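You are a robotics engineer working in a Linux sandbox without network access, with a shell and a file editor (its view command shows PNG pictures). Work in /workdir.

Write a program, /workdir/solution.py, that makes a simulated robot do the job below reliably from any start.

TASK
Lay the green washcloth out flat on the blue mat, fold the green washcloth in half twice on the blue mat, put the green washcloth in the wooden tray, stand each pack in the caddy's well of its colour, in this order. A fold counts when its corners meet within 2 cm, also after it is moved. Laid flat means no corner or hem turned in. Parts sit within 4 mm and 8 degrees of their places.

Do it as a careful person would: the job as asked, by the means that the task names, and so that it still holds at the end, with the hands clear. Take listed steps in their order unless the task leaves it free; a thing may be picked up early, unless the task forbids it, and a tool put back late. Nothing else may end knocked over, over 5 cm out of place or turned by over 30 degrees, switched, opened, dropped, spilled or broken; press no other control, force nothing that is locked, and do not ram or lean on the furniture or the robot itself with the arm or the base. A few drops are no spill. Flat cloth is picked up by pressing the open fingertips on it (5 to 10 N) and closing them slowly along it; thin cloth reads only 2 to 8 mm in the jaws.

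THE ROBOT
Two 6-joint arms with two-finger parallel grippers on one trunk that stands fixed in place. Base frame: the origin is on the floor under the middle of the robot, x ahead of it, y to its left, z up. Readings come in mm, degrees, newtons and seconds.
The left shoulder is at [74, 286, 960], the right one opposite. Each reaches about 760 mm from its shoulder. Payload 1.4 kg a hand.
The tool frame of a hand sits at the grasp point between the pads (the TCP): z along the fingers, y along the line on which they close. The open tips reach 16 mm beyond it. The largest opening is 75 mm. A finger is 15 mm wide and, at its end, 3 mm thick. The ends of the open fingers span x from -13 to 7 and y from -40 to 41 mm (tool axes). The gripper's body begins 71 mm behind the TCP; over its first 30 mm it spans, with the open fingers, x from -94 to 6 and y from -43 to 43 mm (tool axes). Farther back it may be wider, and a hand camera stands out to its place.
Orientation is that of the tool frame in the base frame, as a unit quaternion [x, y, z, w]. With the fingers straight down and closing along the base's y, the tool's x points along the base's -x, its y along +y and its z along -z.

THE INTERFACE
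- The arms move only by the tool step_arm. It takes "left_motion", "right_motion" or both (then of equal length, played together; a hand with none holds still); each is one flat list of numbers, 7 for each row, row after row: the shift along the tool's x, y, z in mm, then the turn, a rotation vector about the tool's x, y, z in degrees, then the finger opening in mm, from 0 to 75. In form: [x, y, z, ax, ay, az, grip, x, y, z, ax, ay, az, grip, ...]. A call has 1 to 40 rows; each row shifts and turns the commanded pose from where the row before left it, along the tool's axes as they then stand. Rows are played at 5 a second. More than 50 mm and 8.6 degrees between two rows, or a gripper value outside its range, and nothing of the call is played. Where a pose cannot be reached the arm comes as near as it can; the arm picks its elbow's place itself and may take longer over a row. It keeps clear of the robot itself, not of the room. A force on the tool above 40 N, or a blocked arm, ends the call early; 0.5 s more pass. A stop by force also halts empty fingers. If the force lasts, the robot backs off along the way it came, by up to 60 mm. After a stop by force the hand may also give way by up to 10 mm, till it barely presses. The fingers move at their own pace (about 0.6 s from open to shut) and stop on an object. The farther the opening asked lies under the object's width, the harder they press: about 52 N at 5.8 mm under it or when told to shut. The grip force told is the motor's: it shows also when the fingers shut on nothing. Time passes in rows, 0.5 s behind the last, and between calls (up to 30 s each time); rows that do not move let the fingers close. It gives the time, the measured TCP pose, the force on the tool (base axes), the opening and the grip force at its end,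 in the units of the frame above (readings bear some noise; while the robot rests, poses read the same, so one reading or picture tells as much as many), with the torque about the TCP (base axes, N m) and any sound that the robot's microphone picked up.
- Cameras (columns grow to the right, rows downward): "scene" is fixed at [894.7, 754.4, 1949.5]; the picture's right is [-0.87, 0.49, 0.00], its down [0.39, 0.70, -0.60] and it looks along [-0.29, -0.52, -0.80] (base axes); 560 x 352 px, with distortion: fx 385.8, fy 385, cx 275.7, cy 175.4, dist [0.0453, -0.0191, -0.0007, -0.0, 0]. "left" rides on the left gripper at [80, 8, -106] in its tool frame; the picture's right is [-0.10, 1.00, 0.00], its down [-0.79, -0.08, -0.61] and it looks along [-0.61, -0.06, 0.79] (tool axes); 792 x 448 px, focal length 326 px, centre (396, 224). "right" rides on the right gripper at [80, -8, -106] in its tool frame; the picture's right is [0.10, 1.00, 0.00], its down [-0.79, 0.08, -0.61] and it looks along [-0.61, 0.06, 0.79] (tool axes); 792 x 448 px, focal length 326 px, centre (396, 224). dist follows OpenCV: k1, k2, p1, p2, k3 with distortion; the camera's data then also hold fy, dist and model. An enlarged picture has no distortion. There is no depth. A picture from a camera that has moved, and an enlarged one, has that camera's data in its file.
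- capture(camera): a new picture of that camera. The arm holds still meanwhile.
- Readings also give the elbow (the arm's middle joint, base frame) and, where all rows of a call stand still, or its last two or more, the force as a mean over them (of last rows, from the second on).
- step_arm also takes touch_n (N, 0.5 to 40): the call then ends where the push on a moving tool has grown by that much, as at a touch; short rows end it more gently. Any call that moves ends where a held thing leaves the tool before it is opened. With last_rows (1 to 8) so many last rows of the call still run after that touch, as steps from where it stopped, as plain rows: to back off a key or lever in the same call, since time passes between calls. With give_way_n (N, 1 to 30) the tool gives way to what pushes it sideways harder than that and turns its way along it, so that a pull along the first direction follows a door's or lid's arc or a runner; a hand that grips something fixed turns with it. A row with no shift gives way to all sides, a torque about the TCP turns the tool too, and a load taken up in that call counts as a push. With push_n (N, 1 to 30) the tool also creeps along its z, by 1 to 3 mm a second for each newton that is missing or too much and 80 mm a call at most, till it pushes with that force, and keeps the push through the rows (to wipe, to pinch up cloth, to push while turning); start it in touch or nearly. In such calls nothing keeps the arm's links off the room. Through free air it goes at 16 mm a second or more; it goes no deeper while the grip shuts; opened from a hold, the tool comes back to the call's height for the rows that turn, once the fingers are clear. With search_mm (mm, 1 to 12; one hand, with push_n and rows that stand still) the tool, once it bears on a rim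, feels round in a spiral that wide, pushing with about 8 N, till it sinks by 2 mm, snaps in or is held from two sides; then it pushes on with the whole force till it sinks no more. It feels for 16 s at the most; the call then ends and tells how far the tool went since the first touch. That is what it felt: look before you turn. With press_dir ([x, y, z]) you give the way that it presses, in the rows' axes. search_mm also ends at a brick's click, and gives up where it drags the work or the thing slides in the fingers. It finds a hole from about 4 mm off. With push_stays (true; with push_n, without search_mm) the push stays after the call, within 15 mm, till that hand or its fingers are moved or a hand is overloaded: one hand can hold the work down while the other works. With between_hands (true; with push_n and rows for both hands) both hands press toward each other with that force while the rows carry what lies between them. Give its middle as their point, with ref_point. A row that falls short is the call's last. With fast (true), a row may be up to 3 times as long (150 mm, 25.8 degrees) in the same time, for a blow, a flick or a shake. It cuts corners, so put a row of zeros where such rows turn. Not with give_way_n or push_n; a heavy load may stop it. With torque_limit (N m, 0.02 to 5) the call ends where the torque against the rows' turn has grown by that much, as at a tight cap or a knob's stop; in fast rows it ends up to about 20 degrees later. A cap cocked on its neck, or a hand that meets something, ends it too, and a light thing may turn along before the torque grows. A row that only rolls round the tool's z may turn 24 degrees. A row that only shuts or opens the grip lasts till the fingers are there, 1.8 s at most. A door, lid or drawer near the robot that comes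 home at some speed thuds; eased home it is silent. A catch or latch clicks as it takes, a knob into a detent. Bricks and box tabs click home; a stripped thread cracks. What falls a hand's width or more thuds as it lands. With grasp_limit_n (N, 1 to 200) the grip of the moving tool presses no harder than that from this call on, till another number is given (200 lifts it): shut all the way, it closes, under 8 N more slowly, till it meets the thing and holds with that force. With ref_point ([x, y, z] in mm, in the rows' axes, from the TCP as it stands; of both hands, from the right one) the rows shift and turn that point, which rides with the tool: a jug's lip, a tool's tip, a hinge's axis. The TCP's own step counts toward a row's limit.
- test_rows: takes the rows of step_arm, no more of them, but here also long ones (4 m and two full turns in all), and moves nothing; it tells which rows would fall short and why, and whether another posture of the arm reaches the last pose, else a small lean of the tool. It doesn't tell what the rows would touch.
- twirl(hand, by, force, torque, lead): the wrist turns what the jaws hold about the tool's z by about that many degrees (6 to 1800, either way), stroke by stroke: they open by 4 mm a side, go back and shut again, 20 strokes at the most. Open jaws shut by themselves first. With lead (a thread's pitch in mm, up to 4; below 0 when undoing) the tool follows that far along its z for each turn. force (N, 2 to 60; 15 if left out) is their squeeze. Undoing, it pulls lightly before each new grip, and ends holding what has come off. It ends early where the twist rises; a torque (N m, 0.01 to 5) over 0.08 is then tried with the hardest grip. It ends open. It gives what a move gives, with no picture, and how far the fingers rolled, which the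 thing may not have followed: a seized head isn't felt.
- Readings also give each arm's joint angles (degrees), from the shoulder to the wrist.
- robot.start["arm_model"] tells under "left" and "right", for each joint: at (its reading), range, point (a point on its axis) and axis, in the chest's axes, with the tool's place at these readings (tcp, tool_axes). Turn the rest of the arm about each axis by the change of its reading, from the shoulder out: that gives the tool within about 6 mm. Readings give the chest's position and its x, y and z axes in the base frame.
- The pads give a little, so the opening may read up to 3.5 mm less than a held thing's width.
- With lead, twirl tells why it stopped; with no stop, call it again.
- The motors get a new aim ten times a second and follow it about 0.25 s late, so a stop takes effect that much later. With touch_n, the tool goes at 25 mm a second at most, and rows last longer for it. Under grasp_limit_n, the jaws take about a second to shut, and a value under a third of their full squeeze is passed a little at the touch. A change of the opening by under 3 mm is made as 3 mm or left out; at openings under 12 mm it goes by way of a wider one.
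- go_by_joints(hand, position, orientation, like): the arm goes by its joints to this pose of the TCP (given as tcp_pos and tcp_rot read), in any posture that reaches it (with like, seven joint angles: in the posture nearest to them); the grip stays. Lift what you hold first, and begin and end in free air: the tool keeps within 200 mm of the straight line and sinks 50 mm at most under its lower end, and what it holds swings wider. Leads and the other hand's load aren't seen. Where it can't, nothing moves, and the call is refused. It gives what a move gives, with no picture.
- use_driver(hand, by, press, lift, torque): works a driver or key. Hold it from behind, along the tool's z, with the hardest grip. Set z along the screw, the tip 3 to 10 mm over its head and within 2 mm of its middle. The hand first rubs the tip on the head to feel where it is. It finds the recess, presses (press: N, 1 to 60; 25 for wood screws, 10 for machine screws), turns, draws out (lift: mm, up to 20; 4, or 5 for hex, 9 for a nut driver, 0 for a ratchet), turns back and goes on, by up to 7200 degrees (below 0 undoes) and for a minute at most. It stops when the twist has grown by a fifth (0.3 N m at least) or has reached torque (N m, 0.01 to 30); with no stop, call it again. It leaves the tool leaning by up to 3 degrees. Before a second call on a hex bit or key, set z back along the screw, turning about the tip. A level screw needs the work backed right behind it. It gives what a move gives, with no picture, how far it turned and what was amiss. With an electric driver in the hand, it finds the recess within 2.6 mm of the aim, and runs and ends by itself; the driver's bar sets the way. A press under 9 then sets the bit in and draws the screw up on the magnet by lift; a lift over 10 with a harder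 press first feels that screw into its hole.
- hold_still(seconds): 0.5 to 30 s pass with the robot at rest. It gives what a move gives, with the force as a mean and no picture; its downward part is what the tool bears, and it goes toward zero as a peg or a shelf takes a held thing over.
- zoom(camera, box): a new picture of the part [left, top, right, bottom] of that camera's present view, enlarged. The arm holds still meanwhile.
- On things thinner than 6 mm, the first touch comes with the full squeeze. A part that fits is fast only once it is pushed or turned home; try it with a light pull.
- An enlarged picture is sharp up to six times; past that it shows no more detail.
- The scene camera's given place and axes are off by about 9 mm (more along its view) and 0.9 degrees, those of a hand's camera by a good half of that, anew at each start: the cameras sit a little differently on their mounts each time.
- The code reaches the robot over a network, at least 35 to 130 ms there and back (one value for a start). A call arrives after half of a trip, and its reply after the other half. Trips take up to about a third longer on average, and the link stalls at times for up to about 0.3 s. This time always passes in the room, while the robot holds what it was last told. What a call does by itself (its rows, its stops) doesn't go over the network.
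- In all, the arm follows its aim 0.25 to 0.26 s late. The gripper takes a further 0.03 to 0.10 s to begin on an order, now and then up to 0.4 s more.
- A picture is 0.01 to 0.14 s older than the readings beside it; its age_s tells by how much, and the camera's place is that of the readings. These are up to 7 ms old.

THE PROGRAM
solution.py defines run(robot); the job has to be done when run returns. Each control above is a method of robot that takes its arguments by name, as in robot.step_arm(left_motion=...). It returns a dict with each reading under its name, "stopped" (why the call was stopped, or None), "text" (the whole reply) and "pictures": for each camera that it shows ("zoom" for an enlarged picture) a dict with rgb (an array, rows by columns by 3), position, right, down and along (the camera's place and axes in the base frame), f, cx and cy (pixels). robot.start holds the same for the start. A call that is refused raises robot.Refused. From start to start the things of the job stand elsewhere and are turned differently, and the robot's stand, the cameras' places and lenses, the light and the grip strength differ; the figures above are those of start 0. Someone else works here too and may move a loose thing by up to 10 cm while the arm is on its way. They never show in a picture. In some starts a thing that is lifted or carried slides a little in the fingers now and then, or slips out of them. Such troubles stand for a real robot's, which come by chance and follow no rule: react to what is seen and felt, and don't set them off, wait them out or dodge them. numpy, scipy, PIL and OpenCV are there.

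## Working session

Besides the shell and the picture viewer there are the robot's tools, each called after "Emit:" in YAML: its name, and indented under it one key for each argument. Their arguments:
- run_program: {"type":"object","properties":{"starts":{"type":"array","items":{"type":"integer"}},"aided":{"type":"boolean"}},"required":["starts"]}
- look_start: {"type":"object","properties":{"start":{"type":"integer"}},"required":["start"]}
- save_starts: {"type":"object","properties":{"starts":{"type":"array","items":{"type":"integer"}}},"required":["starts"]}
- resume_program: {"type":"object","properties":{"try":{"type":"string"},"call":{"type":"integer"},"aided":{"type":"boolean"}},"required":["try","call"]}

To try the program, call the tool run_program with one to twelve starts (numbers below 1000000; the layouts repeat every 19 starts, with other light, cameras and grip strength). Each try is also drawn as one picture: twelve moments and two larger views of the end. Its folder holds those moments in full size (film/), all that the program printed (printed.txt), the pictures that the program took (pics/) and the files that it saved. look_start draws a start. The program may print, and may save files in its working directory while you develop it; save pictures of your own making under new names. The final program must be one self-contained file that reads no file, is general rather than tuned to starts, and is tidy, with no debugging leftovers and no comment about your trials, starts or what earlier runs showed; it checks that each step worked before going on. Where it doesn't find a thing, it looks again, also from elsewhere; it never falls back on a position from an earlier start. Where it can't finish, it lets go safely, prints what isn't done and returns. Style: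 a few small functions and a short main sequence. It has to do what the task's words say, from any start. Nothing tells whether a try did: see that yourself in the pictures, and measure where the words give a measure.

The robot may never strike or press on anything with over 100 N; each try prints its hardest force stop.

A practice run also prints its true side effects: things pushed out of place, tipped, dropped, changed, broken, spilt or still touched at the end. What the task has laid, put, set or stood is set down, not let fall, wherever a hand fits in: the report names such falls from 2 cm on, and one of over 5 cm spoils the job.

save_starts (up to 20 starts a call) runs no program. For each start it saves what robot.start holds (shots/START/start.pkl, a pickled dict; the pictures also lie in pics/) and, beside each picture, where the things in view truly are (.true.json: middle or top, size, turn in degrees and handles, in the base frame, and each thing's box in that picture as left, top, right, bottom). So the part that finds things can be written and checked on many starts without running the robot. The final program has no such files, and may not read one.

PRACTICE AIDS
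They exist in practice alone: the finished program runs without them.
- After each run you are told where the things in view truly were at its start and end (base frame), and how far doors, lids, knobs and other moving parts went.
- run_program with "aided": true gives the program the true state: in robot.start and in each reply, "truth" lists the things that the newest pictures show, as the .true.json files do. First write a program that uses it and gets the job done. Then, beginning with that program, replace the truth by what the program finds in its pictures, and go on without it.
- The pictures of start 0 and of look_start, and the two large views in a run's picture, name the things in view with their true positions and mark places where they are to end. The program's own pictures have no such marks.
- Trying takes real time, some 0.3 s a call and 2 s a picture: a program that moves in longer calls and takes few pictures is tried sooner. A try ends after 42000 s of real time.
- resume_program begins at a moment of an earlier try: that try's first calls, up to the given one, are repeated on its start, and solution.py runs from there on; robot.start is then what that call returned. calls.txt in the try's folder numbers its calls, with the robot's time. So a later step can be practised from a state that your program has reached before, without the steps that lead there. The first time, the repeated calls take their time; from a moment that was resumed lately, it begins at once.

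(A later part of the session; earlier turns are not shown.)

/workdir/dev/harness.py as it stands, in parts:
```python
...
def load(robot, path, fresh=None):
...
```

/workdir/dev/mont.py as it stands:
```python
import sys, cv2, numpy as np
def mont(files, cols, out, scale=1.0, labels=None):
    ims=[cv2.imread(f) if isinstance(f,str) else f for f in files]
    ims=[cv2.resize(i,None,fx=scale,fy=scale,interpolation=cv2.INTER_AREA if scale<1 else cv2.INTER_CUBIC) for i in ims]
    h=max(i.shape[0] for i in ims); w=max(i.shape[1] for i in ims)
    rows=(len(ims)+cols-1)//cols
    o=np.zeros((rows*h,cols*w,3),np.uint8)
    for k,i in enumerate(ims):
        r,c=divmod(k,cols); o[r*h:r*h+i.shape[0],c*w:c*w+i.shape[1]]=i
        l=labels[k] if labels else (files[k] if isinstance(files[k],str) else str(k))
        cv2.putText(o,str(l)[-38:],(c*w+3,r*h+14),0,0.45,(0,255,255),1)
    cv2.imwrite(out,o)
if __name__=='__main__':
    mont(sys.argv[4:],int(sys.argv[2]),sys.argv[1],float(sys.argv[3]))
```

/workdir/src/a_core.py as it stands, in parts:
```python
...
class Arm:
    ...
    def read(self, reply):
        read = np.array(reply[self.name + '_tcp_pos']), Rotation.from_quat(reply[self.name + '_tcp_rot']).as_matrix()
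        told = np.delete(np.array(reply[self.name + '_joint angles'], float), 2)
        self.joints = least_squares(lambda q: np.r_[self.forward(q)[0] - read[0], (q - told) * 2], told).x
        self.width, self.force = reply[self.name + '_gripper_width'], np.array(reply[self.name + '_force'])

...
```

```bash
cd /workdir && cat src/c_room.py src/c_sight.py src/d_pinch.py
```

```text
# ---------------------------------------------------------------- keeping clear

class Block:
    """An upright box with rounded edges that stands on the table; a cylinder has no size, only a radius."""

    def __init__(self, centre, top, size=(0, 0), yaw=0.0, radius=0.0):
        self.centre, self.top, self.radius = np.array(centre[:2], float), top, radius
        self.size, self.yaw = np.array(size, float), yaw

    def distance(self, points):
        out = np.abs((points[..., :2] - self.centre) @ turn('z', self.yaw)[:2, :2]) - self.size / 2
        side = norm(np.maximum(out, 0)) + np.minimum(out.max(-1), 0) - self.radius
        above = points[..., 2] - self.top
        return np.where((side > 0) & (above > 0), np.hypot(side, above), np.maximum(side, above))


TRUNK = [Block((-338, 0), 855, (1000, 1200)), Block((60, 300), 1010, radius=48), Block((60, -300), 1010, radius=48)]


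def box_points(xs, ys, zs, step=14):
    axes = [np.linspace(a, b, int(np.ceil(abs(b - a) / step)) + 1) for a, b in (xs, ys, zs)]
    return np.array(list(itertools.product(*axes)))


def hand_shape(width, shapes={}):
    """Points of the fingers and of the rest of the hand, in the tool frame."""
    half = int(np.ceil(width / 2))
    if half not in shapes:
        finger = np.concatenate([box_points((back, 7), (half, half + thick), (z, z), 9) for z, back, thick in
                                 ((16, -7, 3), (5, -12, 4), (-8, -17, 7), (-22, -23, 11), (-36, -32, 15), (-50, -42, 19))])
        wide = max(45, half + 24)
        body = np.concatenate([box_points((-94, 7), (-wide, wide), (-62, -62)), box_points((-94, 7), (-wide, wide), (-90, -90), 25),
                               box_points((-78, -10), (-34, 34), (-200, -115), 34), box_points((-10, 76), (0, 0), (-122, -122)),
                               box_points((72, 102), (-22, 22), (-130, -98), 16)])
        shapes[half] = np.concatenate([finger, finger * [1, -1, 1]]), body
    return shapes[half]


def hand_points(pose, width):
    return [pose[0] + part @ pose[1].T for part in hand_shape(width)]


def clearance(pose, width, blocks):
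    """The least distance from a hand to the blocks, and from all but its fingers to the table; none near the trunk."""
    fingers, body = hand_points(pose, width)
    points = np.concatenate([fingers, body])
    needed = np.where((points - pose[0]) @ pose[1][:, 0] > 10, 6, 26)      # the camera may come closer
    if any((block.distance(points) < needed).any() for block in TRUNK):
        return -100.0
    return min([body[:, 2].min() - TABLE] + [block.distance(points).min() for block in blocks])


def hands_apart(a, b, width):
    first, second = (np.concatenate(hand_points(pose, width))[::2] for pose in (a, b))
    return np.sqrt(((first[:, None] - second) ** 2).sum(-1).min())


def tip_pose(point, z, R):
    """The pose that has the fingertips over a point, their lowest corner at the height z."""
    return at(point, z + 6.5 * abs(R[2, 0])) - R @ TIP, R


def leaning(arm, point, heights, yaw, least=0, most=80):
    """The most upright hand of this heading that reaches the point at all the heights; None if none does."""
    away = 1 if abs(wrap(yaw - arm.bearing(point))) <= 90 else -1
    for tilt in range(least, most + 1, 3):
        R = facing(yaw, away * tilt)
        if all(arm.reaches(tip_pose(point, z, R)) for z in heights):
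            return R
    return None


def tilt_of(R):
    return np.degrees(np.arccos(np.clip(-R[2, 2], -1, 1)))


def yaw_of(R):
    return heading(R[:, 1]) - 90


def hand_poses(arm, point, heights, yaw, blocks, width, slack=60, period=360):
    """Hand orientations that work at a point, as (cost, R): the nearer the heading and the more upright, the cheaper."""
    found = []
    for flip, off in itertools.product(range(0, 360, period), range(-slack, slack + 1, 15)):
        R = leaning(arm, point, heights, yaw + flip + off)
        if R is not None and all(clearance(tip_pose(point, z, R), width, blocks) > 9 for z in heights):
            roll = abs(wrap(yaw_of(R) - arm.bearing(point)))
            found.append((abs(off) + 0.6 * tilt_of(R) + 0.3 * max(0, roll - 60), R))
    return sorted(found, key=lambda item: item[0])


# ---------------------------------------------------------------- looking at the table

def covered_by(view, parts, margin):
    """The pixels within the hulls of sets of points."""
    mask = np.zeros(view.rgb.shape[:2], np.uint8)
    for part in parts:
        cv2.fillConvexPoly(mask, cv2.convexHull(np.clip(view.pixels(part), -9000, 9000).astype(np.int32)), 1)
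    return morph(mask, cv2.MORPH_DILATE, 2 * margin + 1)


def hidden_by_hand(view):
    """The pixels that the camera's own hand may cover."""
    if not hasattr(view, 'arm'):
        return np.zeros(view.rgb.shape[:2], bool)
    place, axes = view.arm.camera_mount(view.arm.errors)
    fingers, body = hand_shape(view.width)
    parts = (*np.split(fingers, 2), body[body[:, 2] > -95])
    return covered_by(view, [view.place + (part - place) @ axes @ view.axes.T for part in parts], 6)


def votes(views, is_thing, grid):
    """For each point, how many pictures show the thing there and how many show the point at all."""
    shown = [seen_on(view, ~hidden_by_hand(view), grid) for view in views]
    return sum(s & seen_on(view, is_thing(view), grid) for s, view in zip(shown, views)) + 0, sum(shown) + 0


def find_wall(rig, views):
    """The pale blue wall on the robot's right stands where the table's warm colour ends."""
    grid = level_grid(rig.mat[:2] + [-120, -800], rig.mat[:2] + [300, -200], 4.0, TABLE)
    warmth = []
    for view in views:
        red, blue = (sample(view.rgb[..., k], view.pixels(grid)) + 1 for k in (0, 2))
        warmth.append(np.ma.array(np.log(red / blue), mask=~seen_on(view, ~hidden_by_hand(view), grid)))
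    profile = np.ma.median(np.ma.concatenate(warmth), 0)
    cool, warm = np.percentile(profile.compressed(), [15, 85])
    gain = np.cumsum((profile - 0.65 * cool - 0.35 * warm).filled(0))
    rig.wall = Block([0, grid[0, gain.argmin(), 1] - 1000], 3000, (4000, 2000))


def viewpoint(rig, arm, point, yaw, distance):
    """A steep view of a point from a heading, with the point clear of the fingers; None if out of reach."""
    for tilt, nearer in itertools.product((0, 5, -5, 10, -10, 15, -15, 20, -20, 25, 30, 35), (1, 0.88)):
        R = facing(yaw, tilt)
        pose = point - facing(yaw, tilt + 22)[:, 2] * distance * nearer - R @ arm.mount[0], R
        if (arm.reaches(pose, 5) and pose[0][0] > 190 and pose[0][2] > 900 and arm.side * pose[0][1] > -60
                and clearance(pose, 0, [rig.wall]) > 40):
            return pose
    return None


def viewpoints(rig, arm, point, count, distance):
    """Views of a point from headings that lie far apart, the nearest to the hand first."""
    found = [viewpoint(rig, arm, point, arm.bearing(point) + off, distance) for off in range(-75, 76, 15)]
    found = [pose for pose in found if pose]
    found = [pose for pose in found if tilt_of(pose[1]) < min(tilt_of(R) for _, R in found) + 16]
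    picks = np.linspace(0, len(found) - 1, count) if count > 1 else [(len(found) - 1) / 2]
    found = [found[k] for k in np.unique(np.round(picks).astype(int))] if found else []
    turns = [norm(arm.readings_for(pose) - arm.joints) for pose in found]
    return found[::-1] if turns and turns[-1] < turns[0] else found


def survey(rig, arm, point, count=2, distance=470.0):
    views, arm.grip = [], 0.0
    for pose in viewpoints(rig, arm, point, count, distance):
        rig.swing({arm: pose})
        views.append(rig.look(arm))
    return views


def close_look(rig, arm, points):
    """An enlarged picture that holds the points, or the plain one where they fill it."""
    view = View({'rgb': np.zeros((*PICTURE[::-1], 3), np.uint8), **arm.lens}, arm.camera_pose(arm.pose))
    pixels = view.pixels(points)
    low, high = pixels.min(0), pixels.max(0)
    size = PICTURE * np.clip(((high - low) / PICTURE).max(), 1 / 6, 1)
    corner = np.clip((low + high - size) / 2, 0, PICTURE - size)
    return rig.look(arm, None if size[0] > 0.7 * PICTURE[0] else [*corner, *(corner + size)])


def climb(score, start, steps, rounds=4):
    """The parameters near the start that score best, by ever finer grids; score takes rows of parameters."""
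    pattern = np.array(list(itertools.product((0, -1, 1, -2, 2)[:5 if len(start) < 4 else 3], repeat=len(start))))
    best, steps = np.array(start, float), np.array(steps, float)
    for _ in range(rounds):
        scores = score(best + pattern * steps)
        best, steps = best + pattern[scores.argmax()] * steps, steps * (0.5 if len(start) < 4 else 0.7)
    return best, scores.max()


# ---------------------------------------------------------------- handling the cloth

CLOTH = 250.0
PINCH_WIDTH = 50.0
HOVER = 815.0


def cloth_blocks(rig):
    """What the hands keep clear of while they work on the cloth: the packs' side of the table."""
    return [Block(rig.mat[:2] + turn('z', rig.mat[2])[:2, :2] @ [0, -485], 855, (1500, 600), rig.mat[2])]


def holds(arm):
    return arm.grip == 0 and arm.width > 0.9


def press_depth(arm, point):
    """How far below the table to aim for a press of about 7 N: the arm is softer the farther out it is."""
    return np.clip(7.0 * (norm(point[:2] - arm.base[:2]) / 330) ** 1.6 - 2, 2, 9)


def hover(rig, spots, width=PINCH_WIDTH, height=HOVER):
    for arm in spots:
        arm.grip = width
    return rig.swing({arm: tip_pose(p, height, R) for arm, (p, R) in spots.items()})


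def pinch(rig, spots):
    """Press the open fingertips on the cloth, close them slowly and ease off; tells whether all hands hold."""
    rig.move({arm: [tip_pose(p, TABLE + 22, R)] for arm, (p, R) in spots.items()}, 20, rest=2)
    rig.settle(spots, 2.5, 1)
    rig.move({arm: [tip_pose(p, MAT_TOP - press_depth(arm, p), R)] for arm, (p, R) in spots.items()}, 7)
    rig.set_grip(spots, 0, rows=12)
    rig.move({arm: [tip_pose(p, TABLE + 14, R)] for arm, (p, R) in spots.items()}, 8)
    return all(holds(arm) for arm in spots)


def let_go(rig, arms, width=30.0, height=HOVER):
    rig.set_grip(arms, width, rows=3)
    rig.move({arm: [shifted(arm.aim, UP * 25), shifted(arm.aim, UP * max(30, height - arm.tip[2]))] for arm in arms}, 15)


def carry_pose(rig, arm, point, z, yaw):
    """A pose that holds the fingertips at a point, with the heading as near as can be."""
    options = hand_poses(arm, point, [z], yaw, cloth_blocks(rig), 0, 120)
    if not options:
        raise GiveUp('a place on the mat is out of reach')
    return tip_pose(point, z, options[0][1])
```

```bash
cd /workdir && cat src/b_calib.py && cat dev/harness.py dev/lib.py dev/cloth_exp.py
```

```text
# ---------------------------------------------------------------- calibration on the mat

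TIP_CORNER = np.array([6.5, 1.2, 14.0])     # the fingertip's corner that the camera sees; y is from the pad


def is_mat(view):
    return view.coloured(105, 8, 112, 45)


def is_wood(view):
    red, _, blue = cv2.split(cv2.GaussianBlur(view.rgb, (0, 0), 1.0).astype(float))
    return (red > 0.86 * blue) & (red > 55) & (view.hsv[..., 1] < 80)


def level_grid(low, high, step, z):
    xs, ys = np.arange(low[0], high[0], step), np.arange(low[1], high[1], step)
    return np.stack([*np.meshgrid(xs, ys, indexing='ij'), np.full((len(xs), len(ys)), z)], -1)


def seen_on(view, mask, points):
    pixels = view.pixels(points)
    return (sample(mask, pixels) > 0.5) & view.inside(pixels)


def rough_mat(views):
    """Where a rectangle of the mat's size covers most blue and least wood; None if too little blue shows."""
    grid = level_grid((0, -700), (1100, 700), 8.0, MAT_TOP)
    blue = sum(seen_on(v, is_mat(v), grid).astype(np.float32) for v in views)
    wood = sum(seen_on(v, is_wood(v), grid).astype(np.float32) for v in views)
    score = cv2.blur(blue - wood, tuple(int(n) for n in MAT_SIZE[::-1] / 8), borderType=cv2.BORDER_CONSTANT)
    best = np.unravel_index(score.argmax(), score.shape)
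    return np.array([*grid[best][:2], 0.0]) if score[best] > 0.3 else None


def mat_corners(mat):
    return np.c_[rectangle(mat, MAT_SIZE, mat[2]), np.full(4, MAT_TOP)]


def edge_gaps(rays, camera, corners):
    """The angle (as a tangent) by which each ray misses each side of a polygon."""
    normals = np.cross(corners - camera[0], np.roll(corners, -1, 0) - camera[0]) @ camera[1]
    return rays @ (normals / norm(normals[:, :2])[:, None]).T


def mat_edges(view, mat):
    """The mat's sides in a picture, each as (side, the rays through its two visible ends)."""
    smooth = cv2.GaussianBlur(view.rgb.astype(np.float32), (0, 0), 0.8)
    wood, found = is_wood(view), [np.zeros((0, 2))]
    for outline in outlines(morph(morph(is_mat(view), cv2.MORPH_CLOSE, 9), cv2.MORPH_OPEN, 5), 1500):
        points, normals = sharpen_outline(outline, smooth[..., 2] - smooth[..., 0])
        found.append(points[view.inside(points, 5) & (sample(wood, points + 4 * normals) > 0.5)][::3])
    rays, corners = view.rays(np.concatenate(found)), mat_corners(mat)
    if len(rays) < 40:
        return []

    def gaps(x):
        return edge_gaps(rays, (view.place + x[:3], rotmat(x[3:]) @ view.axes), corners) * view.focal[0]

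    x = np.zeros(6)
    for scale in (20, 5, 1.5, 0.5):
        x = least_squares(lambda x: np.r_[np.abs(gaps(x)).min(1), x / [30, 30, 30, 6, 6, 6] * scale], x,
                          loss='cauchy', f_scale=scale).x
    near = np.abs(gaps(x)) < 1.2
    if near.any(1).mean() < 0.7:
        return []
    edges = []
    for side in np.nonzero(near.sum(0) >= 15)[0]:
        points = rays[near[:, side]]
        along = np.linalg.svd(points - points.mean(0), full_matrices=False)[2][0]
        ends = np.percentile((points - points.mean(0)) @ along, [8, 92])
        edges.append((side, points.mean(0) + np.outer(ends, along)))
    return edges


def finger_corners(view):
    """The rays to both open fingertips, seen against the mat; None where the mat is not behind them."""
    smooth = cv2.GaussianBlur(view.rgb.astype(np.float32), (0, 0), 1.5)
    blueness, tips = smooth[..., 2] - smooth[..., 0], []
    for part in np.array_split(np.arange(blueness.shape[1]), 2):
        dark = morph(blueness[:, part] < 0.55 * np.median(blueness[:len(smooth) // 2, part]), cv2.MORPH_OPEN, 3)
        fingers = [c for c in outlines(dark, 3000) if c[:, 1].max() >= len(dark) - 2]
        if not fingers or fingers[0][:, 1].min() < 10:
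            return None
        top = fingers[0][fingers[0][:, 1] <= fingers[0][:, 1].min() + 3]
        tips.append([top[:, 0].mean() + part[0], top[:, 1].min() - 0.5])
    rays = view.rays(tips)
    return rays if 0.46 < rays[1, 0] - rays[0, 0] < 0.62 and abs(abs(rays[1, 1] - rays[0, 1]) - 0.04) < 0.02 else None


def parked(arm):
    return np.array([300.0, 380.0 * arm.side, 1000.0]), facing(0, 15)


def pose_to_see(arm, point, yaw, height, tilt=0.0, ahead=30.0):
    """A pose at a height, near the asked tilt, whose camera sees the point so far ahead of the fingers' line."""
    for lean in np.arange(tilt, 46, 5.0):
        R = facing(yaw, lean)
        lens = R @ arm.mount[0]
        back = (height + lens[2] - point[2]) * np.tan(np.radians(min(lean + ahead, 55)))
        p = at(point[:2] - toward(yaw) * back - lens[:2], height)
        p[0] += max(0, 215 - p[0] - lens[0], 250 - p[0])
        if arm.reaches((p, R), 5):
            return p, R
    return None


def fit_errors(rig):
    """Fit the mat's place and both arms' errors to all the edges and fingertips that were seen."""
    def misses(x):
        corners, out = mat_corners(x[:3]), [((x[3:].reshape(2, -1) - USUAL_ERRORS) / ERROR_SPREAD).ravel()]
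        errors = dict(zip((arm.name for arm in rig.arms), x[3:].reshape(2, -1)))
        for arm in rig.arms:
            e = errors[arm.name]
            for joints, way, edges in arm.sightings:
                camera = arm.camera_pose(arm.true_pose(joints, way, e), e)
                out += [edge_gaps(ends, camera, corners)[:, side] / 0.0018 for side, ends in edges]
            place, axes = arm.camera_mount(e)
            for width, rays in arm.fingers:
                tips = (np.array([TIP_CORNER * [1, s, 1] + [0, s * width / 2, 0] for s in (-1, 1)]) - place) @ axes
                out.append((tips / tips[:, 2:] - rays)[:, :2].ravel() / 0.0015)
        return np.concatenate(out)

    fit = least_squares(misses, np.r_[rig.mat, rig.left.errors, rig.right.errors], loss='soft_l1')
    rig.mat, (rig.left.errors, rig.right.errors) = fit.x[:3], fit.x[3:].reshape(2, -1)
    for arm in rig.arms:
        arm.aim = arm.true_pose(arm.sent, arm.way, arm.errors)
    return np.sqrt(np.mean(fit.fun ** 2))


def sight_mat(rig, arm):
    view = rig.look(arm)
    edges = mat_edges(view, rig.mat)
    if len(edges) >= 2:
        arm.sightings.append((view.joints, view.way, edges))
    return view


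def find_mat(rig):
    views = [View(picture) for picture in rig.robot.start['pictures'].values()]
    rig.swing({arm: parked(arm) for arm in rig.arms})
    for yaw in (45, 20, 70):
        rig.mat = rough_mat(views)
        if rig.mat is not None:
            return
        rig.swing({arm: (parked(arm)[0], facing(-yaw * arm.side, 15)) for arm in rig.arms})
        views += [rig.look(arm) for arm in rig.arms]
    raise GiveUp('the blue mat was not found')


def calibrate(rig):
    """Show the mat to each hand's camera from several postures, and learn where the hands truly are."""
    find_mat(rig)
    views = []
    for arm in rig.arms:
        middle = at(rig.mat, MAT_TOP)
        rig.set_grip([arm], 0)
        for swing, height, tilt in ((-50, 960, 5), (-25, 900, -15), (0, 1000, 20), (30, 900, 15), (70, 950, 0), (20, 890, -10)):
            pose = pose_to_see(arm, middle, arm.bearing(middle) + swing * arm.side, height, tilt)
            if pose and rig.swing({arm: pose}):
                views.append(sight_mat(rig, arm))
        arm.grip = 75.0
        for height, yaw in ((830, -20), (800, 0), (800, -40)):
            poses = [pose_to_see(arm, middle + [-x, y * arm.side, 0], yaw * arm.side, height, -10, 33)
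                     for x, y in ((40, 0), (60, 50), (80, 90))]
            if not any(poses) or not rig.swing({arm: next(filter(None, poses))}):
                continue
            sight_mat(rig, arm)
            rays = finger_corners(rig.look(arm, (270, 140, 530, 287)))
            if rays is not None:
                arm.fingers.append((arm.width, rays))
                break
        rig.move({arm: [shifted(arm.aim, UP * max(0, 920 - arm.aim[0][2]))]}, 36)
        rig.swing({arm: parked(arm)})
        if len(arm.sightings) < 3:
            raise GiveUp('the mat\'s edges were not seen')
        fit_errors(rig)
    for view in views:
        view.place, view.axes = view.arm.camera_pose(view.arm.true_pose(view.joints, view.way, view.arm.errors))
    return views


# ---------------------------------------------------------------- dev harness
import pickle, time, traceback
np.set_printoptions(suppress=True, linewidth=220, precision=1)
_LOG = open('log.txt', 'w')
def log(*a):
    print(*a, file=_LOG, flush=True)
class Spy:
    def __init__(s, robot, n=0):
        s.r, s.n, s.start, s.Refused, s.truth, s.t0, s.clock, s.pics = robot, n, robot.start, robot.Refused, {}, time.time(), 0, []
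        s.note(robot.start)
    def note(s, rep):
        for t in rep.get('truth') or []: s.truth[t['name']] = t
        s.clock = rep.get('clock', s.clock)
    def __getattr__(s, name):
        f = getattr(s.r, name)
        def g(**k):
            s.n += 1; t = time.time(); rep = f(**k); s.note(rep)
            o = {a: b for a, b in k.items() if 'motion' not in a}
            hs = [a[:-7] for a in k if 'motion' in a]
            extra = [l for l in rep['text'].split('\n') if not l.startswith(('left_', 'right_', 'chest', 'clock', 'left joints allow', 'right joints allow', 'taken')) and 'times; it has' not in l]
            log(f'  #{s.n} t={s.clock} rt={time.time()-t:.1f} {name}', len(k[hs[0]+'_motion'])//7 if hs else '', o or '',
                *([f"{h[0]}:{rep[h+'_tcp_pos']} F{rep[h+'_force']} w{rep[h+'_gripper_width']}" for h in hs] if name == 'step_arm' else []), *extra)
            return rep
        return g
def _plain(o):
    return {k: v.__dict__ if isinstance(v, Block) else v for k, v in o.__dict__.items() if k not in ('robot', 'left', 'right', 'arms', 'reply')}
def save(rig, tag, **more):
    pickle.dump(dict(rig=_plain(rig), arms=[a.__dict__ for a in rig.arms], n=rig.robot.n, truth=rig.robot.truth, more=more), open(f'ck_{tag}.pkl', 'wb'))
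    log('CHECKPOINT', tag, rig.robot.n)
def load(robot, path, fresh=None):
    d = pickle.load(open(path, 'rb')); rig = Rig.__new__(Rig); rig.__dict__.update(d['rig'])
    rig.robot = Spy(robot, d['n']); rig.robot.truth = d['truth']
    rig.left, rig.right = rig.arms = Arm('left'), Arm('right')
    for a, s in zip(rig.arms, d['arms']): a.__dict__.update(s); a.errors = np.r_[a.errors, 0, 0][:17]; a.lag, a.droop = JOINT_LAG, np.zeros(6); a.lens = getattr(a, 'lens', None) or dict(f=326, cx=396, cy=224)
    if getattr(rig, 'wall', None) is None: rig.wall = Block([0, rig.mat[1] - 1540], 3000, (4000, 2000))
    elif isinstance(rig.wall, dict): w = rig.wall; rig.wall = Block([0, 0], 0); rig.wall.__dict__.update(w)
    if fresh:
        rig.robot.n = fresh
        for a in rig.arms: a.read(robot.start); a.forget_command(); a.stopped = True; a.grip = 0.0 if a.width < 15 else min(75.0, a.width)
    return rig, d['more']
def dump_view(v):
    return dict(rgb=v.rgb, focal=v.focal, centre=v.centre, place=v.place, axes=v.axes, arm=getattr(getattr(v, 'arm', None), 'name', None),
                joints=getattr(v, 'joints', None), way=getattr(v, 'way', None), width=getattr(v, 'width', None))
def scene_zoom(rig, point, radius, name=None):
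    s = pickle.load(open(rig.start_file, 'rb'))['pictures']['scene'] if hasattr(rig, 'start_file') else rig.scene
    v = View(s); c = v.pixels(np.array(point, float)); r = radius * s['f'] / norm(np.array(point) - v.place)
    box = [int(max(0, c[0]-1.6*r)), int(max(0, c[1]-r)), int(min(560, c[0]+1.6*r)), int(min(352, c[1]+r))]
    p = rig.robot.zoom(camera='scene', box=box)['pictures']['zoom']
    if name: cv2.imwrite(f'z_{name}.png', p['rgb'][..., ::-1])
    return p
def start(robot):
    rig = Rig(Spy(robot)); rig.scene = robot.start['pictures']['scene']
    return rig
def tip_pose(p, z, R):
    return at(p, z + 6.5 * abs(R[2, 0])) - R @ TIP, R
def tilt_for(a, p, zs, yaw, least=0):
    for t in range(least, 90, 2):
        if all(a.reaches(tip_pose(p, z, facing(yaw, t))) for z in zs): return facing(yaw, t)
def cloth_truth(rig, tag=''):
    rig.robot.capture(camera='scene'); t = rig.robot.truth['green washcloth']
    log('CLOTH', tag, t['own_corners'], t['lies_open'], t['top_z']); return np.array(t['own_corners'])
def _brief(x):
    if isinstance(x, (Arm, Pack)): return x.name
    if isinstance(x, np.ndarray): return str(x.round(2 if x.size and np.abs(x).max() <= 1.5 else 1).tolist()) if x.size <= 8 else ('R(%.0f,%.0f)' % (yaw_of(x), tilt_of(x)) if x.shape == (3, 3) else f'<{x.shape}>')
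    if isinstance(x, (tuple, list)): return '(' + ' '.join(map(_brief, x[:8])) + ')'
    if isinstance(x, dict): return '{' + ' '.join(_brief(k) + ':' + _brief(v) for k, v in x.items()) + '}'
    if isinstance(x, (float, np.floating)): return '%.2f' % x
    return str(x) if isinstance(x, (int, str, bool, np.bool_, np.integer, type(None))) else '.'
def trace(*names):
    def wrapped(name, f):
        def g(*a, **k):
            r = f(*a, **k); log(name, _brief([x for x in a if _brief(x).strip('(). ')]), '->', _brief(r)); return r
        return g
    for name in names: globals()[name] = wrapped(name, globals()[name])
import json,glob,pickle,os,sys
exec(''.join(open(f).read() for f in sorted(glob.glob('/workdir/src/[a-y]_*.py'))))
sys.path.insert(0,'/workdir/dev')
from mont import mont
np.set_printoptions(suppress=True,linewidth=220,precision=1)
def pic(path):
    d=json.load(open(path[:-4]+'.json')); d['rgb']=cv2.imread(path)[...,::-1].copy(); return d
def undump(d,arms=None):
    v=View(dict(rgb=d['rgb'],f=d['focal'][0],cx=d['centre'][0]+.5,cy=d['centre'][1]+.5),(d['place'],d['axes']))
    v.joints,v.way,v.width=d['joints'],d['way'],d['width']; v.arm=arms[d['arm']] if arms else Arm(d['arm'] or 'left'); return v
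def arms_of(ck):
    d=pickle.load(open(ck,'rb')); A={}
    for s in d['arms']: a=Arm(s['name']); a.errors=np.r_[s['errors'],0,0][:17]; a.lens=s.get('lens'); A[a.name]=a
    return A,d
def run_view(path,arm,width=0):
    """a View with the calibrated pose, from a picture saved by a run"""
    d=pic(path); v=View(d); R=v.axes@arm.mount[1].T; U,_,W=np.linalg.svd(R); R=U@W
    q=arm.inverse((v.place-R@arm.mount[0],R)); v.place,v.axes=arm.camera_pose(arm.true_pose(q,0,arm.errors)); v.arm,v.joints,v.way,v.width=arm,q,np.zeros(6),width
    return v
def lean(R,d,ang):
    return rotmat(at(toward(heading(d)-90),0)*ang)@R
def drape(rig,s,trail,start,top,end_z,most,length=127):
    """hang, then lay against `trail`"""
    def pose(a,d,z,ang): 
        Rm=lean(s[a][1],trail,ang); return at(s[a][0]+trail*d,z)-Rm@TIP,Rm
    rig.move({a:[pose(a,0,800,0),pose(a,start+8,top+22,0)] for a in s},15,rest=3)
    yield
    h=top-end_z
    ws=[(start,top+6,0),(start-35,top-8,.3*most),(start-75,end_z+h*.62,.65*most),(start-112,end_z+h*.25,most),(start-135,end_z+3,most),(start-145,end_z,most)]
    rig.move({a:[pose(a,*w) for w in ws] for a in s},15,rest=1)
    yield
def slip_out(rig,arms,trail,width=26):
    up={a:a.aim[1][:,1]*np.sign(a.aim[1][2,1])*min(1,abs(a.aim[1][2,1])*3) for a in arms}
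    for a in arms: a.grip=width
    rig.move({a:[shifted(a.aim,up[a]*(width-a.width)/2)] for a in arms},4,rest=2)
    rig.move({a:[shifted(a.aim,-a.aim[1][:,2]*35-at(trail,0)*8),shifted(a.aim,-a.aim[1][:,2]*35+UP*50)] for a in arms},12)
def spread(C): return np.round(max(norm(a-b) for a in C for b in C))
```

```bash
cd /workdir && cat dev/e7.py dev/e11.py dev/e12.py dev/e14.py dev/e15.py
```

```text
import re
def run(robot):
    rig,_=load(robot,'/workdir/runs/010_start16/ck_dragged.pkl'); L,R=rig.arms; m=rig.mat[:2]; bl=cloth_blocks(rig)
    # how near may the hands come?
    for x,z,yl,yr,t in [(350,830,0,0,0),(350,830,-20,20,0),(350,830,-45,45,0),(350,830,20,-20,0),(350,830,45,-45,0),(560,830,-20,20,30),(560,830,0,0,30),(500,980,-20,20,40),(350,830,-90,90,25)]:
        goal={L:tip_pose([x,150],z,facing(yl,t)),R:tip_pose([x,-150],z,facing(yr,t))}
        rows={}
        for a in (L,R):
            keep=a.sent.copy(); q0=a.readings_for(goal[a])
            rows[a]=[a.row_to(q0)]+[a.row_to(a.readings_for(shifted(goal[a],np.array([0,-a.side*5.*k,0])))) for k in range(1,30)]
            a.sent=keep
        rep=robot.test_rows(left_motion=[float(v) for r in rows[L] for v in r],right_motion=[float(v) for r in rows[R] for v in r])
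        k=re.search(r'row (\d+)',rep['text']); k=int(k.group(1)) if k else 30
        P={a:shifted(goal[a],np.array([0,-a.side*5.*(k-1),0])) for a in (L,R)}
        log((x,z,yl,yr,t),'sep',300-10*(k-1),'apart',hands_apart(P[L],P[R],30),rep['text'][:160])
    def shot(n,c=m): scene_zoom(rig,at(c,760),230,n); return cloth_truth(rig,n)[:,:2]+rig.off
    C=cloth_truth(rig)[:,:2]+rig.off
    def spot(a,i,yaw):
        inw=unit(unit(C[(i+1)%4]-C[i])+unit(C[(i-1)%4]-C[i])); p=C[i]+22*inw
        return p,leaning(a,p,[HOVER,735],yaw)
    nrm=heading(C[3]-C[2])-90
    s={L:spot(L,3,nrm-15),R:spot(R,2,nrm+15)}; hover(rig,s,50); log('pinch',pinch(rig,s),L.width,R.width)
    save(rig,'two')
    yc=m[1]+20; x0=m[0]-190
    def both(x,z,half=108):
        out={}
        for a in (L,R):
            p=np.array([x,yc+a.side*half]); out[a]=tip_pose(p,z,leaning(a,p,[z],-15*a.side))
        return out
    def go(*ws,**k):
        P=[both(*w) for w in ws]; rig.move({a:[p[a] for p in P] for a in (L,R)},**k)
    rig.move({a:[tip_pose(s[a][0],800,s[a][1])] for a in (L,R)})
    go((x0+100,880),(x0+150,1010),rest=2); shot('c')
    go((x0+270,1005),(x0+270,975),(x0+170,870),(x0+60,785),(x0+17,760),(x0+17,748),rest=1); shot('d')
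    save(rig,'down')
    let_go(rig,[L,R]); rig.swing({a:parked(a) for a in (L,R)}); shot('e'); save(rig,'laid')
def lean(R,d,ang):
    return rotmat(at(toward(heading(d)-90),0)*ang)@R
def drape(rig,s,trail,start,top,end_z,most,length=127):
    """hang, then lay against `trail`"""
    def pose(a,d,z,ang): 
        Rm=lean(s[a][1],trail,ang); return at(s[a][0]+trail*d,z)-Rm@TIP,Rm
    rig.move({a:[pose(a,0,800,0),pose(a,start+8,top+22,0)] for a in s},15,rest=3)
    yield
    h=top-end_z
    ws=[(start,top+6,0),(start-35,top-8,.3*most),(start-75,end_z+h*.62,.65*most),(start-112,end_z+h*.25,most),(start-135,end_z+3,most),(start-145,end_z,most)]
    rig.move({a:[pose(a,*w) for w in ws] for a in s},15,rest=1)
    yield
def slip_out(rig,arms,trail,width=26):
    up={a:a.aim[1][:,1]*np.sign(a.aim[1][2,1])*min(1,abs(a.aim[1][2,1])*3) for a in arms}
    for a in arms: a.grip=width
    rig.move({a:[shifted(a.aim,up[a]*(width-a.width)/2)] for a in arms},4,rest=2)
    rig.move({a:[shifted(a.aim,-a.aim[1][:,2]*35-at(trail,0)*8),shifted(a.aim,-a.aim[1][:,2]*35+UP*50)] for a in arms},12)
def spread(C): return np.round(max(norm(a-b) for a in C for b in C))
def run(robot):
    rig,_=load(robot,'/workdir/runs/012_start16/ck_laid.pkl'); L,R=rig.arms; m=rig.mat[:2]; bl=cloth_blocks(rig)
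    def shot(n,c=m-[10,-40],r=140):
        scene_zoom(rig,at(c,770),r,n); C=cloth_truth(rig,n)[:,:2]+rig.off; log('   AD',C[0]-C[3],'BC',C[1]-C[2],'spread',spread(C)); return C
    C=cloth_truth(rig)[:,:2]+rig.off
    ml,mr=(C[0]+C[3])/2,(C[1]+C[2])/2; u=unit(mr-ml); fwd=np.array([-u[1],u[0]])
    P={L:ml+u*20,R:mr-u*20}
    s={L:(P[L],facing(heading(u),15)),R:(P[R],facing(heading(-u),15))}
    hover(rig,s,56); log('pinch',pinch(rig,s),L.width,R.width)
    for _ in drape(rig,s,fwd,140,856,751,50): cloth_truth(rig)
    slip_out(rig,[L,R],fwd)
    rig.swing({a:parked(a) for a in (L,R)}); C=shot('a'); save(rig,'fold1')
    o=C.mean(0); u=unit(C[0]+C[3]-C[1]-C[2]); fwd=np.array([u[1],-u[0]]); p=o-fwd*32
    s={L:(p,leaning(L,p,[735,HOVER],heading(fwd)))}
    hover(rig,s,60); log('pinch',pinch(rig,s),L.width); cloth_truth(rig)
    for k,_ in enumerate(drape(rig,s,-u,45,862,757,55)): shot('bc'[k])
    slip_out(rig,[L],-u,32)
    rig.swing({L:parked(L)}); C=shot('d'); save(rig,'fold2')
    inw=unit(u-fwd); p=C.mean(0)+inw*22
    s={L:(p,hand_poses(L,p,[735,HOVER],heading(inw),bl,70,period=180)[0][1])}; log(yaw_of(s[L][1]),tilt_of(s[L][1]))
    hover(rig,s,72); log('pinch',pinch(rig,s),L.width); cloth_truth(rig); rig.look(L)
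    def pose(d,z): return tip_pose(p+inw*d,z,s[L][1])
    rig.move({L:[pose(0,790),pose(80,930)]},15,rest=3); shot('e')
    rig.move({L:[pose(140,915),pose(100,870),pose(40,800),pose(0,752)]},15,rest=1); cloth_truth(rig)
    rig.set_grip([L],60,rows=4); rig.move({L:[shifted(L.aim,UP*70)]},12); rig.swing({L:parked(L)}); shot('f')
def lean(R,d,ang):
    return rotmat(at(toward(heading(d)-90),0)*ang)@R
def drape(rig,s,trail,start,top,end_z,most,length=127):
    """hang, then lay against `trail`"""
    def pose(a,d,z,ang): 
        Rm=lean(s[a][1],trail,ang); return at(s[a][0]+trail*d,z)-Rm@TIP,Rm
    rig.move({a:[pose(a,0,800,0),pose(a,start+8,top+22,0)] for a in s},15,rest=3)
    yield
    h=top-end_z
    ws=[(start,top+6,0),(start-35,top-8,.3*most),(start-75,end_z+h*.62,.65*most),(start-112,end_z+h*.25,most),(start-135,end_z+3,most),(start-145,end_z,most)]
    rig.move({a:[pose(a,*w) for w in ws] for a in s},15,rest=1)
    yield
def slip_out(rig,arms,trail,width=26):
    up={a:a.aim[1][:,1]*np.sign(a.aim[1][2,1])*min(1,abs(a.aim[1][2,1])*3) for a in arms}
    for a in arms: a.grip=width
    rig.move({a:[shifted(a.aim,up[a]*(width-a.width)/2)] for a in arms},4,rest=2)
    rig.move({a:[shifted(a.aim,-a.aim[1][:,2]*35-at(trail,0)*8),shifted(a.aim,-a.aim[1][:,2]*35+UP*50)] for a in arms},12)
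def spread(C): return np.round(max(norm(a-b) for a in C for b in C))
def run(robot):
    rig,_=load(robot,'/workdir/runs/016_start16/ck_fold1.pkl'); L,R=rig.arms; m=rig.mat[:2]; bl=cloth_blocks(rig)
    def shot(n,c=m-[10,-40],r=140):
        scene_zoom(rig,at(c,770),r,n); C=cloth_truth(rig,n)[:,:2]+rig.off; log('   AD',C[0]-C[3],'BC',C[1]-C[2],'spread',spread(C)); return C
    C=cloth_truth(rig)[:,:2]+rig.off
    a,b=(C[1]+C[2])/2,(C[0]+C[3])/2; u=unit(b-a); fwd=np.array([u[1],-u[0]]); W=48
    p=a-fwd*50+u*(W/2-4); Rm=leaning(L,p,[735,HOVER],heading(fwd)); log('tilt',tilt_of(Rm))
    hover(rig,{L:(p,Rm)},W); log('pinch',pinch(rig,{L:(p,Rm)}),L.width); C=shot('a'); rig.look(L)
    b=(C[0]+C[3])/2; q=b-fwd*50-u*42; R1=lean(leaning(L,q,[735,HOVER],heading(fwd)),-u,50)
    def arc(t):
        Rt=between((p,Rm),(p,R1),t)[1]; return at(p+(q-p)*(1-np.cos(np.pi*t))/2,756+5*t+78*np.sin(np.pi*t))-Rt@TIP,Rt
    rig.move({L:[arc(t) for t in (.1,.2,.3,.4,.5)]},15); shot('b')
    rig.move({L:[arc(t) for t in (.6,.7,.8,.9,1)]},15,rest=1); shot('c'); rig.look(L)
    slip_out(rig,[L],-u,36)
    rig.swing({L:parked(L)}); C=shot('d'); save(rig,'fold2')
def lean(R,d,ang):
    return rotmat(at(toward(heading(d)-90),0)*ang)@R
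def drape(rig,s,trail,start,top,end_z,most,length=127):
    """hang, then lay against `trail`"""
    def pose(a,d,z,ang): 
        Rm=lean(s[a][1],trail,ang); return at(s[a][0]+trail*d,z)-Rm@TIP,Rm
    rig.move({a:[pose(a,0,800,0),pose(a,start+8,top+22,0)] for a in s},15,rest=3)
    yield
    h=top-end_z
    ws=[(start,top+6,0),(start-35,top-8,.3*most),(start-75,end_z+h*.62,.65*most),(start-112,end_z+h*.25,most),(start-135,end_z+3,most),(start-145,end_z,most)]
    rig.move({a:[pose(a,*w) for w in ws] for a in s},15,rest=1)
    yield
def slip_out(rig,arms,trail,width=26):
    up={a:a.aim[1][:,1]*np.sign(a.aim[1][2,1])*min(1,abs(a.aim[1][2,1])*3) for a in arms}
    for a in arms: a.grip=width
    rig.move({a:[shifted(a.aim,up[a]*(width-a.width)/2)] for a in arms},4,rest=2)
    rig.move({a:[shifted(a.aim,-a.aim[1][:,2]*35-at(trail,0)*8),shifted(a.aim,-a.aim[1][:,2]*35+UP*50)] for a in arms},12)
def spread(C): return np.round(max(norm(a-b) for a in C for b in C))
def run(robot):
    rig=start(robot); L,R=rig.arms; T=rig.robot.truth; D={}
    calibrate(rig); rig.off=rig.mat[:2]-np.array(T['blue mat']['top'][:2]); m=rig.mat[:2]; bl=cloth_blocks(rig)
    save(rig,'cal')
    def keep(n,views):
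        D[n]=dict(views=[dump_view(v) for v in views],truth=json.loads(json.dumps(T))); pickle.dump(dict(D=D,off=rig.off,mat=rig.mat,errors={a.name:a.errors for a in rig.arms}),open('data.pkl','wb'))
    import json
    c=np.array(T['green washcloth']['centre'][:2])+rig.off
    keep('heap',survey(rig,L,at(c,744),3))
    keep('tray',survey(rig,L,at(m+[170,325],780),2))
    rig.swing({L:parked(L)})
    keep('packs',survey(rig,R,at(m+[-50,-345],780),4,430)+survey(rig,R,at(m+[60,-310],770),2,300))
    rig.swing({R:parked(R)})
    C=np.array(T['green washcloth']['own_corners'])[:,:2]+rig.off
    inw=unit(c-C[2]); p=C[2]+22*inw
    s={L:(p,hand_poses(L,p,[HOVER,735],heading(inw),bl,50,period=180)[0][1])}; hover(rig,s); keep('hover',[rig.look(L)]); log('pinch',pinch(rig,s),L.width)
    q=np.array([np.clip(m[0]-10,470,550),np.clip(m[1]-60,-110,-30)])
    rig.move({L:[tip_pose(p,768,s[L][1]),tip_pose(q,768,s[L][1]),tip_pose(q,752,s[L][1])]},rest=1); let_go(rig,[L])
    c=q+unit(p-q)*140
    V=survey(rig,L,at(c,744),2); rig.swing({L:parked(L)}); V+=survey(rig,R,at(c,744),1); rig.swing({R:parked(R)}); cloth_truth(rig); keep('dragged',V)
    save(rig,'dragged')
trace('grasp_pack','into_well','next_move')
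NAMES=dict(yellow='baby shampoo bottle',teal='hair rinse bottle',purple='curl spray can',orange='hair butter jar',green='scalp oil bottle',red='hair foam bottle')
WELLS=dict(yellow=(39,64),teal=(39,0),purple=(39,-64),orange=(-28.5,64),green=(-28.5,0),red=(-28.5,-64))
_ts=take_stock
def take_stock(rig,packs):
    _ts(rig,packs); log('STOCK',[(p.name,_brief(p.foot),_brief(p.axis) if not p.stands else '') for p in packs]); log('  wells',[_brief(p.well) for p in packs],'wall',rig.wall.centre[1]+1000-rig.mat[1])
    rig.stocks=getattr(rig,'stocks',0)+1
    if rig.stocks>8: raise GiveUp('enough')
_sh=sight_held; DUMP=[]
def sight_held(rig,packs,pack,hold):
    looks=[]; lk=rig.look
    def look(*a): looks.append(lk(*a)); looks[-1].raw=dump_view(looks[-1]); return looks[-1]
    rig.look=look; wells={p.name:p.well.copy() for p in packs}; h=_sh(rig,packs,pack,hold); del rig.look
    T=rig.robot.truth; p,R=rig.right.pose; f=p+R@h[0]; a=R@h[1]
    if NAMES[pack.name] in T:
        t=T[NAMES[pack.name]]; c=T['white hair wash caddy']; w=np.array(c['centre'][:2])+turn('z',c['yaw']+90)[:2,:2]@WELLS[pack.name]
        log('HELD',pack.name,'foot-well',(f-at(pack.well,770)).round(1),'mid-well',(f+a*pack.height/2-at(pack.well,770+pack.height/2)).round(1),'TRUE mid',(np.array(t['centre'])-at(w,770+pack.height/2)).round(1),'tilt %.1f'%np.degrees(np.arccos(a[2])),t['tilt'],'caddy',c['centre'][:2],c['yaw'])
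        DUMP.append(dict(views=[v.raw for v in looks],pack=pack.name,hold=hold,pose=(p,R),wells=wells,true=np.array(t['centre'])-at(w,770+pack.height/2),tilt=t['tilt'],errors={a.name:a.errors for a in rig.arms})); pickle.dump(DUMP,open('held.pkl','wb'))
    return h
def run(robot):
    rig=start(robot)
    try:
        views=calibrate(rig); find_wall(rig,views); log('MAT',rig.mat,'wall',rig.wall.centre[1]+1000-rig.mat[1])
        rig.off=rig.mat[:2]-np.array(rig.robot.truth['blue mat']['top'][:2]); save(rig,'cal')
        stand_packs(rig); rig.swing({rig.right:parked(rig.right)}); print('done')
    except Exception:
        log(traceback.format_exc()); print('EXC')
```

```bash
cd /workdir && cat dev/mont.py && cat > dev/t_c0.py <<'EOF'
exec(open('/workdir/dev/lib.py').read())
import tempfile
files=[]
for s in (0,3,6,12):
    X=pickle.load(open(f'/workdir/runs/019_start{s}/data.pkl','rb'))
    for key in ('heap','dragged','tray'):
        vs=X['D'][key]['views']
        if vs:
            f=f'/tmp/c_{s}_{key}.png'; cv2.imwrite(f,vs[0]['rgb'][...,::-1]); files.append(f)
    print(s,{k:len(v['views']) for k,v in X['D'].items()})
print(X['D']['dragged']['truth']['green washcloth'])
print(X['D']['dragged']['truth']['wooden tray'])
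os.system('python3 dev/mont.py /tmp/m.png 3 0.62 '+' '.join(files))
EOF
python3 dev/t_c0.py
```

```text
import sys, cv2, numpy as np
def mont(files, cols, out, scale=1.0, labels=None):
    ims=[cv2.imread(f) if isinstance(f,str) else f for f in files]
    ims=[cv2.resize(i,None,fx=scale,fy=scale,interpolation=cv2.INTER_AREA if scale<1 else cv2.INTER_CUBIC) for i in ims]
    h=max(i.shape[0] for i in ims); w=max(i.shape[1] for i in ims)
    rows=(len(ims)+cols-1)//cols
    o=np.zeros((rows*h,cols*w,3),np.uint8)
    for k,i in enumerate(ims):
        r,c=divmod(k,cols); o[r*h:r*h+i.shape[0],c*w:c*w+i.shape[1]]=i
        l=labels[k] if labels else (files[k] if isinstance(files[k],str) else str(k))
        cv2.putText(o,str(l)[-38:],(c*w+3,r*h+14),0,0.45,(0,255,255),1)
    cv2.imwrite(out,o)
if __name__=='__main__':
    mont(sys.argv[4:],int(sys.argv[2]),sys.argv[1],float(sys.argv[3]))
0 {'heap': 3, 'tray': 2, 'packs': 6, 'hover': 1, 'dragged': 3}Traceback (most recent call last):
  File "/workdir/dev/t_c0.py", line 7, in <module>
    vs=X['D'][key]['views']
       ~~~~~~^^^^^
KeyError: 'dragged'
```

View /tmp/m.png

```text
The path /tmp/m.png does not exist. Please provide a valid path.
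```

```bash
cd /workdir && cat > dev/t_c0.py <<'EOF'
exec(open('/workdir/dev/lib.py').read())
files=[]
for s in (0,1,3,6,11,12):
    X=pickle.load(open(f'/workdir/runs/019_start{s}/data.pkl','rb'))
    for key in ('heap','dragged','tray'):
        vs=X['D'].get(key,{}).get('views')
        if vs and (s in (0,6,12) or key=='dragged'):
            f=f'/tmp/c_{s}_{key}.png'; cv2.imwrite(f,vs[0]['rgb'][...,::-1]); files.append(f)
    print(s,{k:len(v['views']) for k,v in X['D'].items()})
print(X['D']['tray']['truth']['green washcloth'])
print(X['D']['tray']['truth']['wooden tray'])
os.system('python3 dev/mont.py /tmp/m.png 3 0.62 '+' '.join(files))
EOF
python3 dev/t_c0.py
```

```text
0 {'heap': 3, 'tray': 2, 'packs': 6, 'hover': 1, 'dragged': 3}
1 {'heap': 0, 'tray': 2, 'packs': 6, 'hover': 1, 'dragged': 3}
3 {'heap': 3, 'tray': 2, 'packs': 6, 'hover': 1}
6 {'heap': 3, 'tray': 2, 'packs': 6, 'hover': 1, 'dragged': 3}
11 {'heap': 0, 'tray': 2, 'packs': 3, 'hover': 1, 'dragged': 3}
12 {'heap': 3, 'tray': 2, 'packs': 6, 'hover': 1, 'dragged': 3}
{'name': 'green washcloth', 'centre': [384.0, 308.0, 757.0], 'corners': [[375.0, 224.0, 744.0], [446.0, 216.0, 756.0], [438.0, 400.0, 758.0], [267.0, 372.0, 749.0]], 'top_z': 790.0, 'own_corners': [[472.0, 336.0, 752.0], [465.0, 249.0, 743.0], [446.0, 216.0, 756.0], [267.0, 372.0, 749.0]], 'lies_open': 0.4}
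{'name': 'wooden tray', 'centre': [685.0, 274.0, 760.0], 'size': [205.0, 205.0, 40.0], 'yaw': -113.0, 'tilt': 0, 'foot_top_z': [740.0, 780.0]}
```

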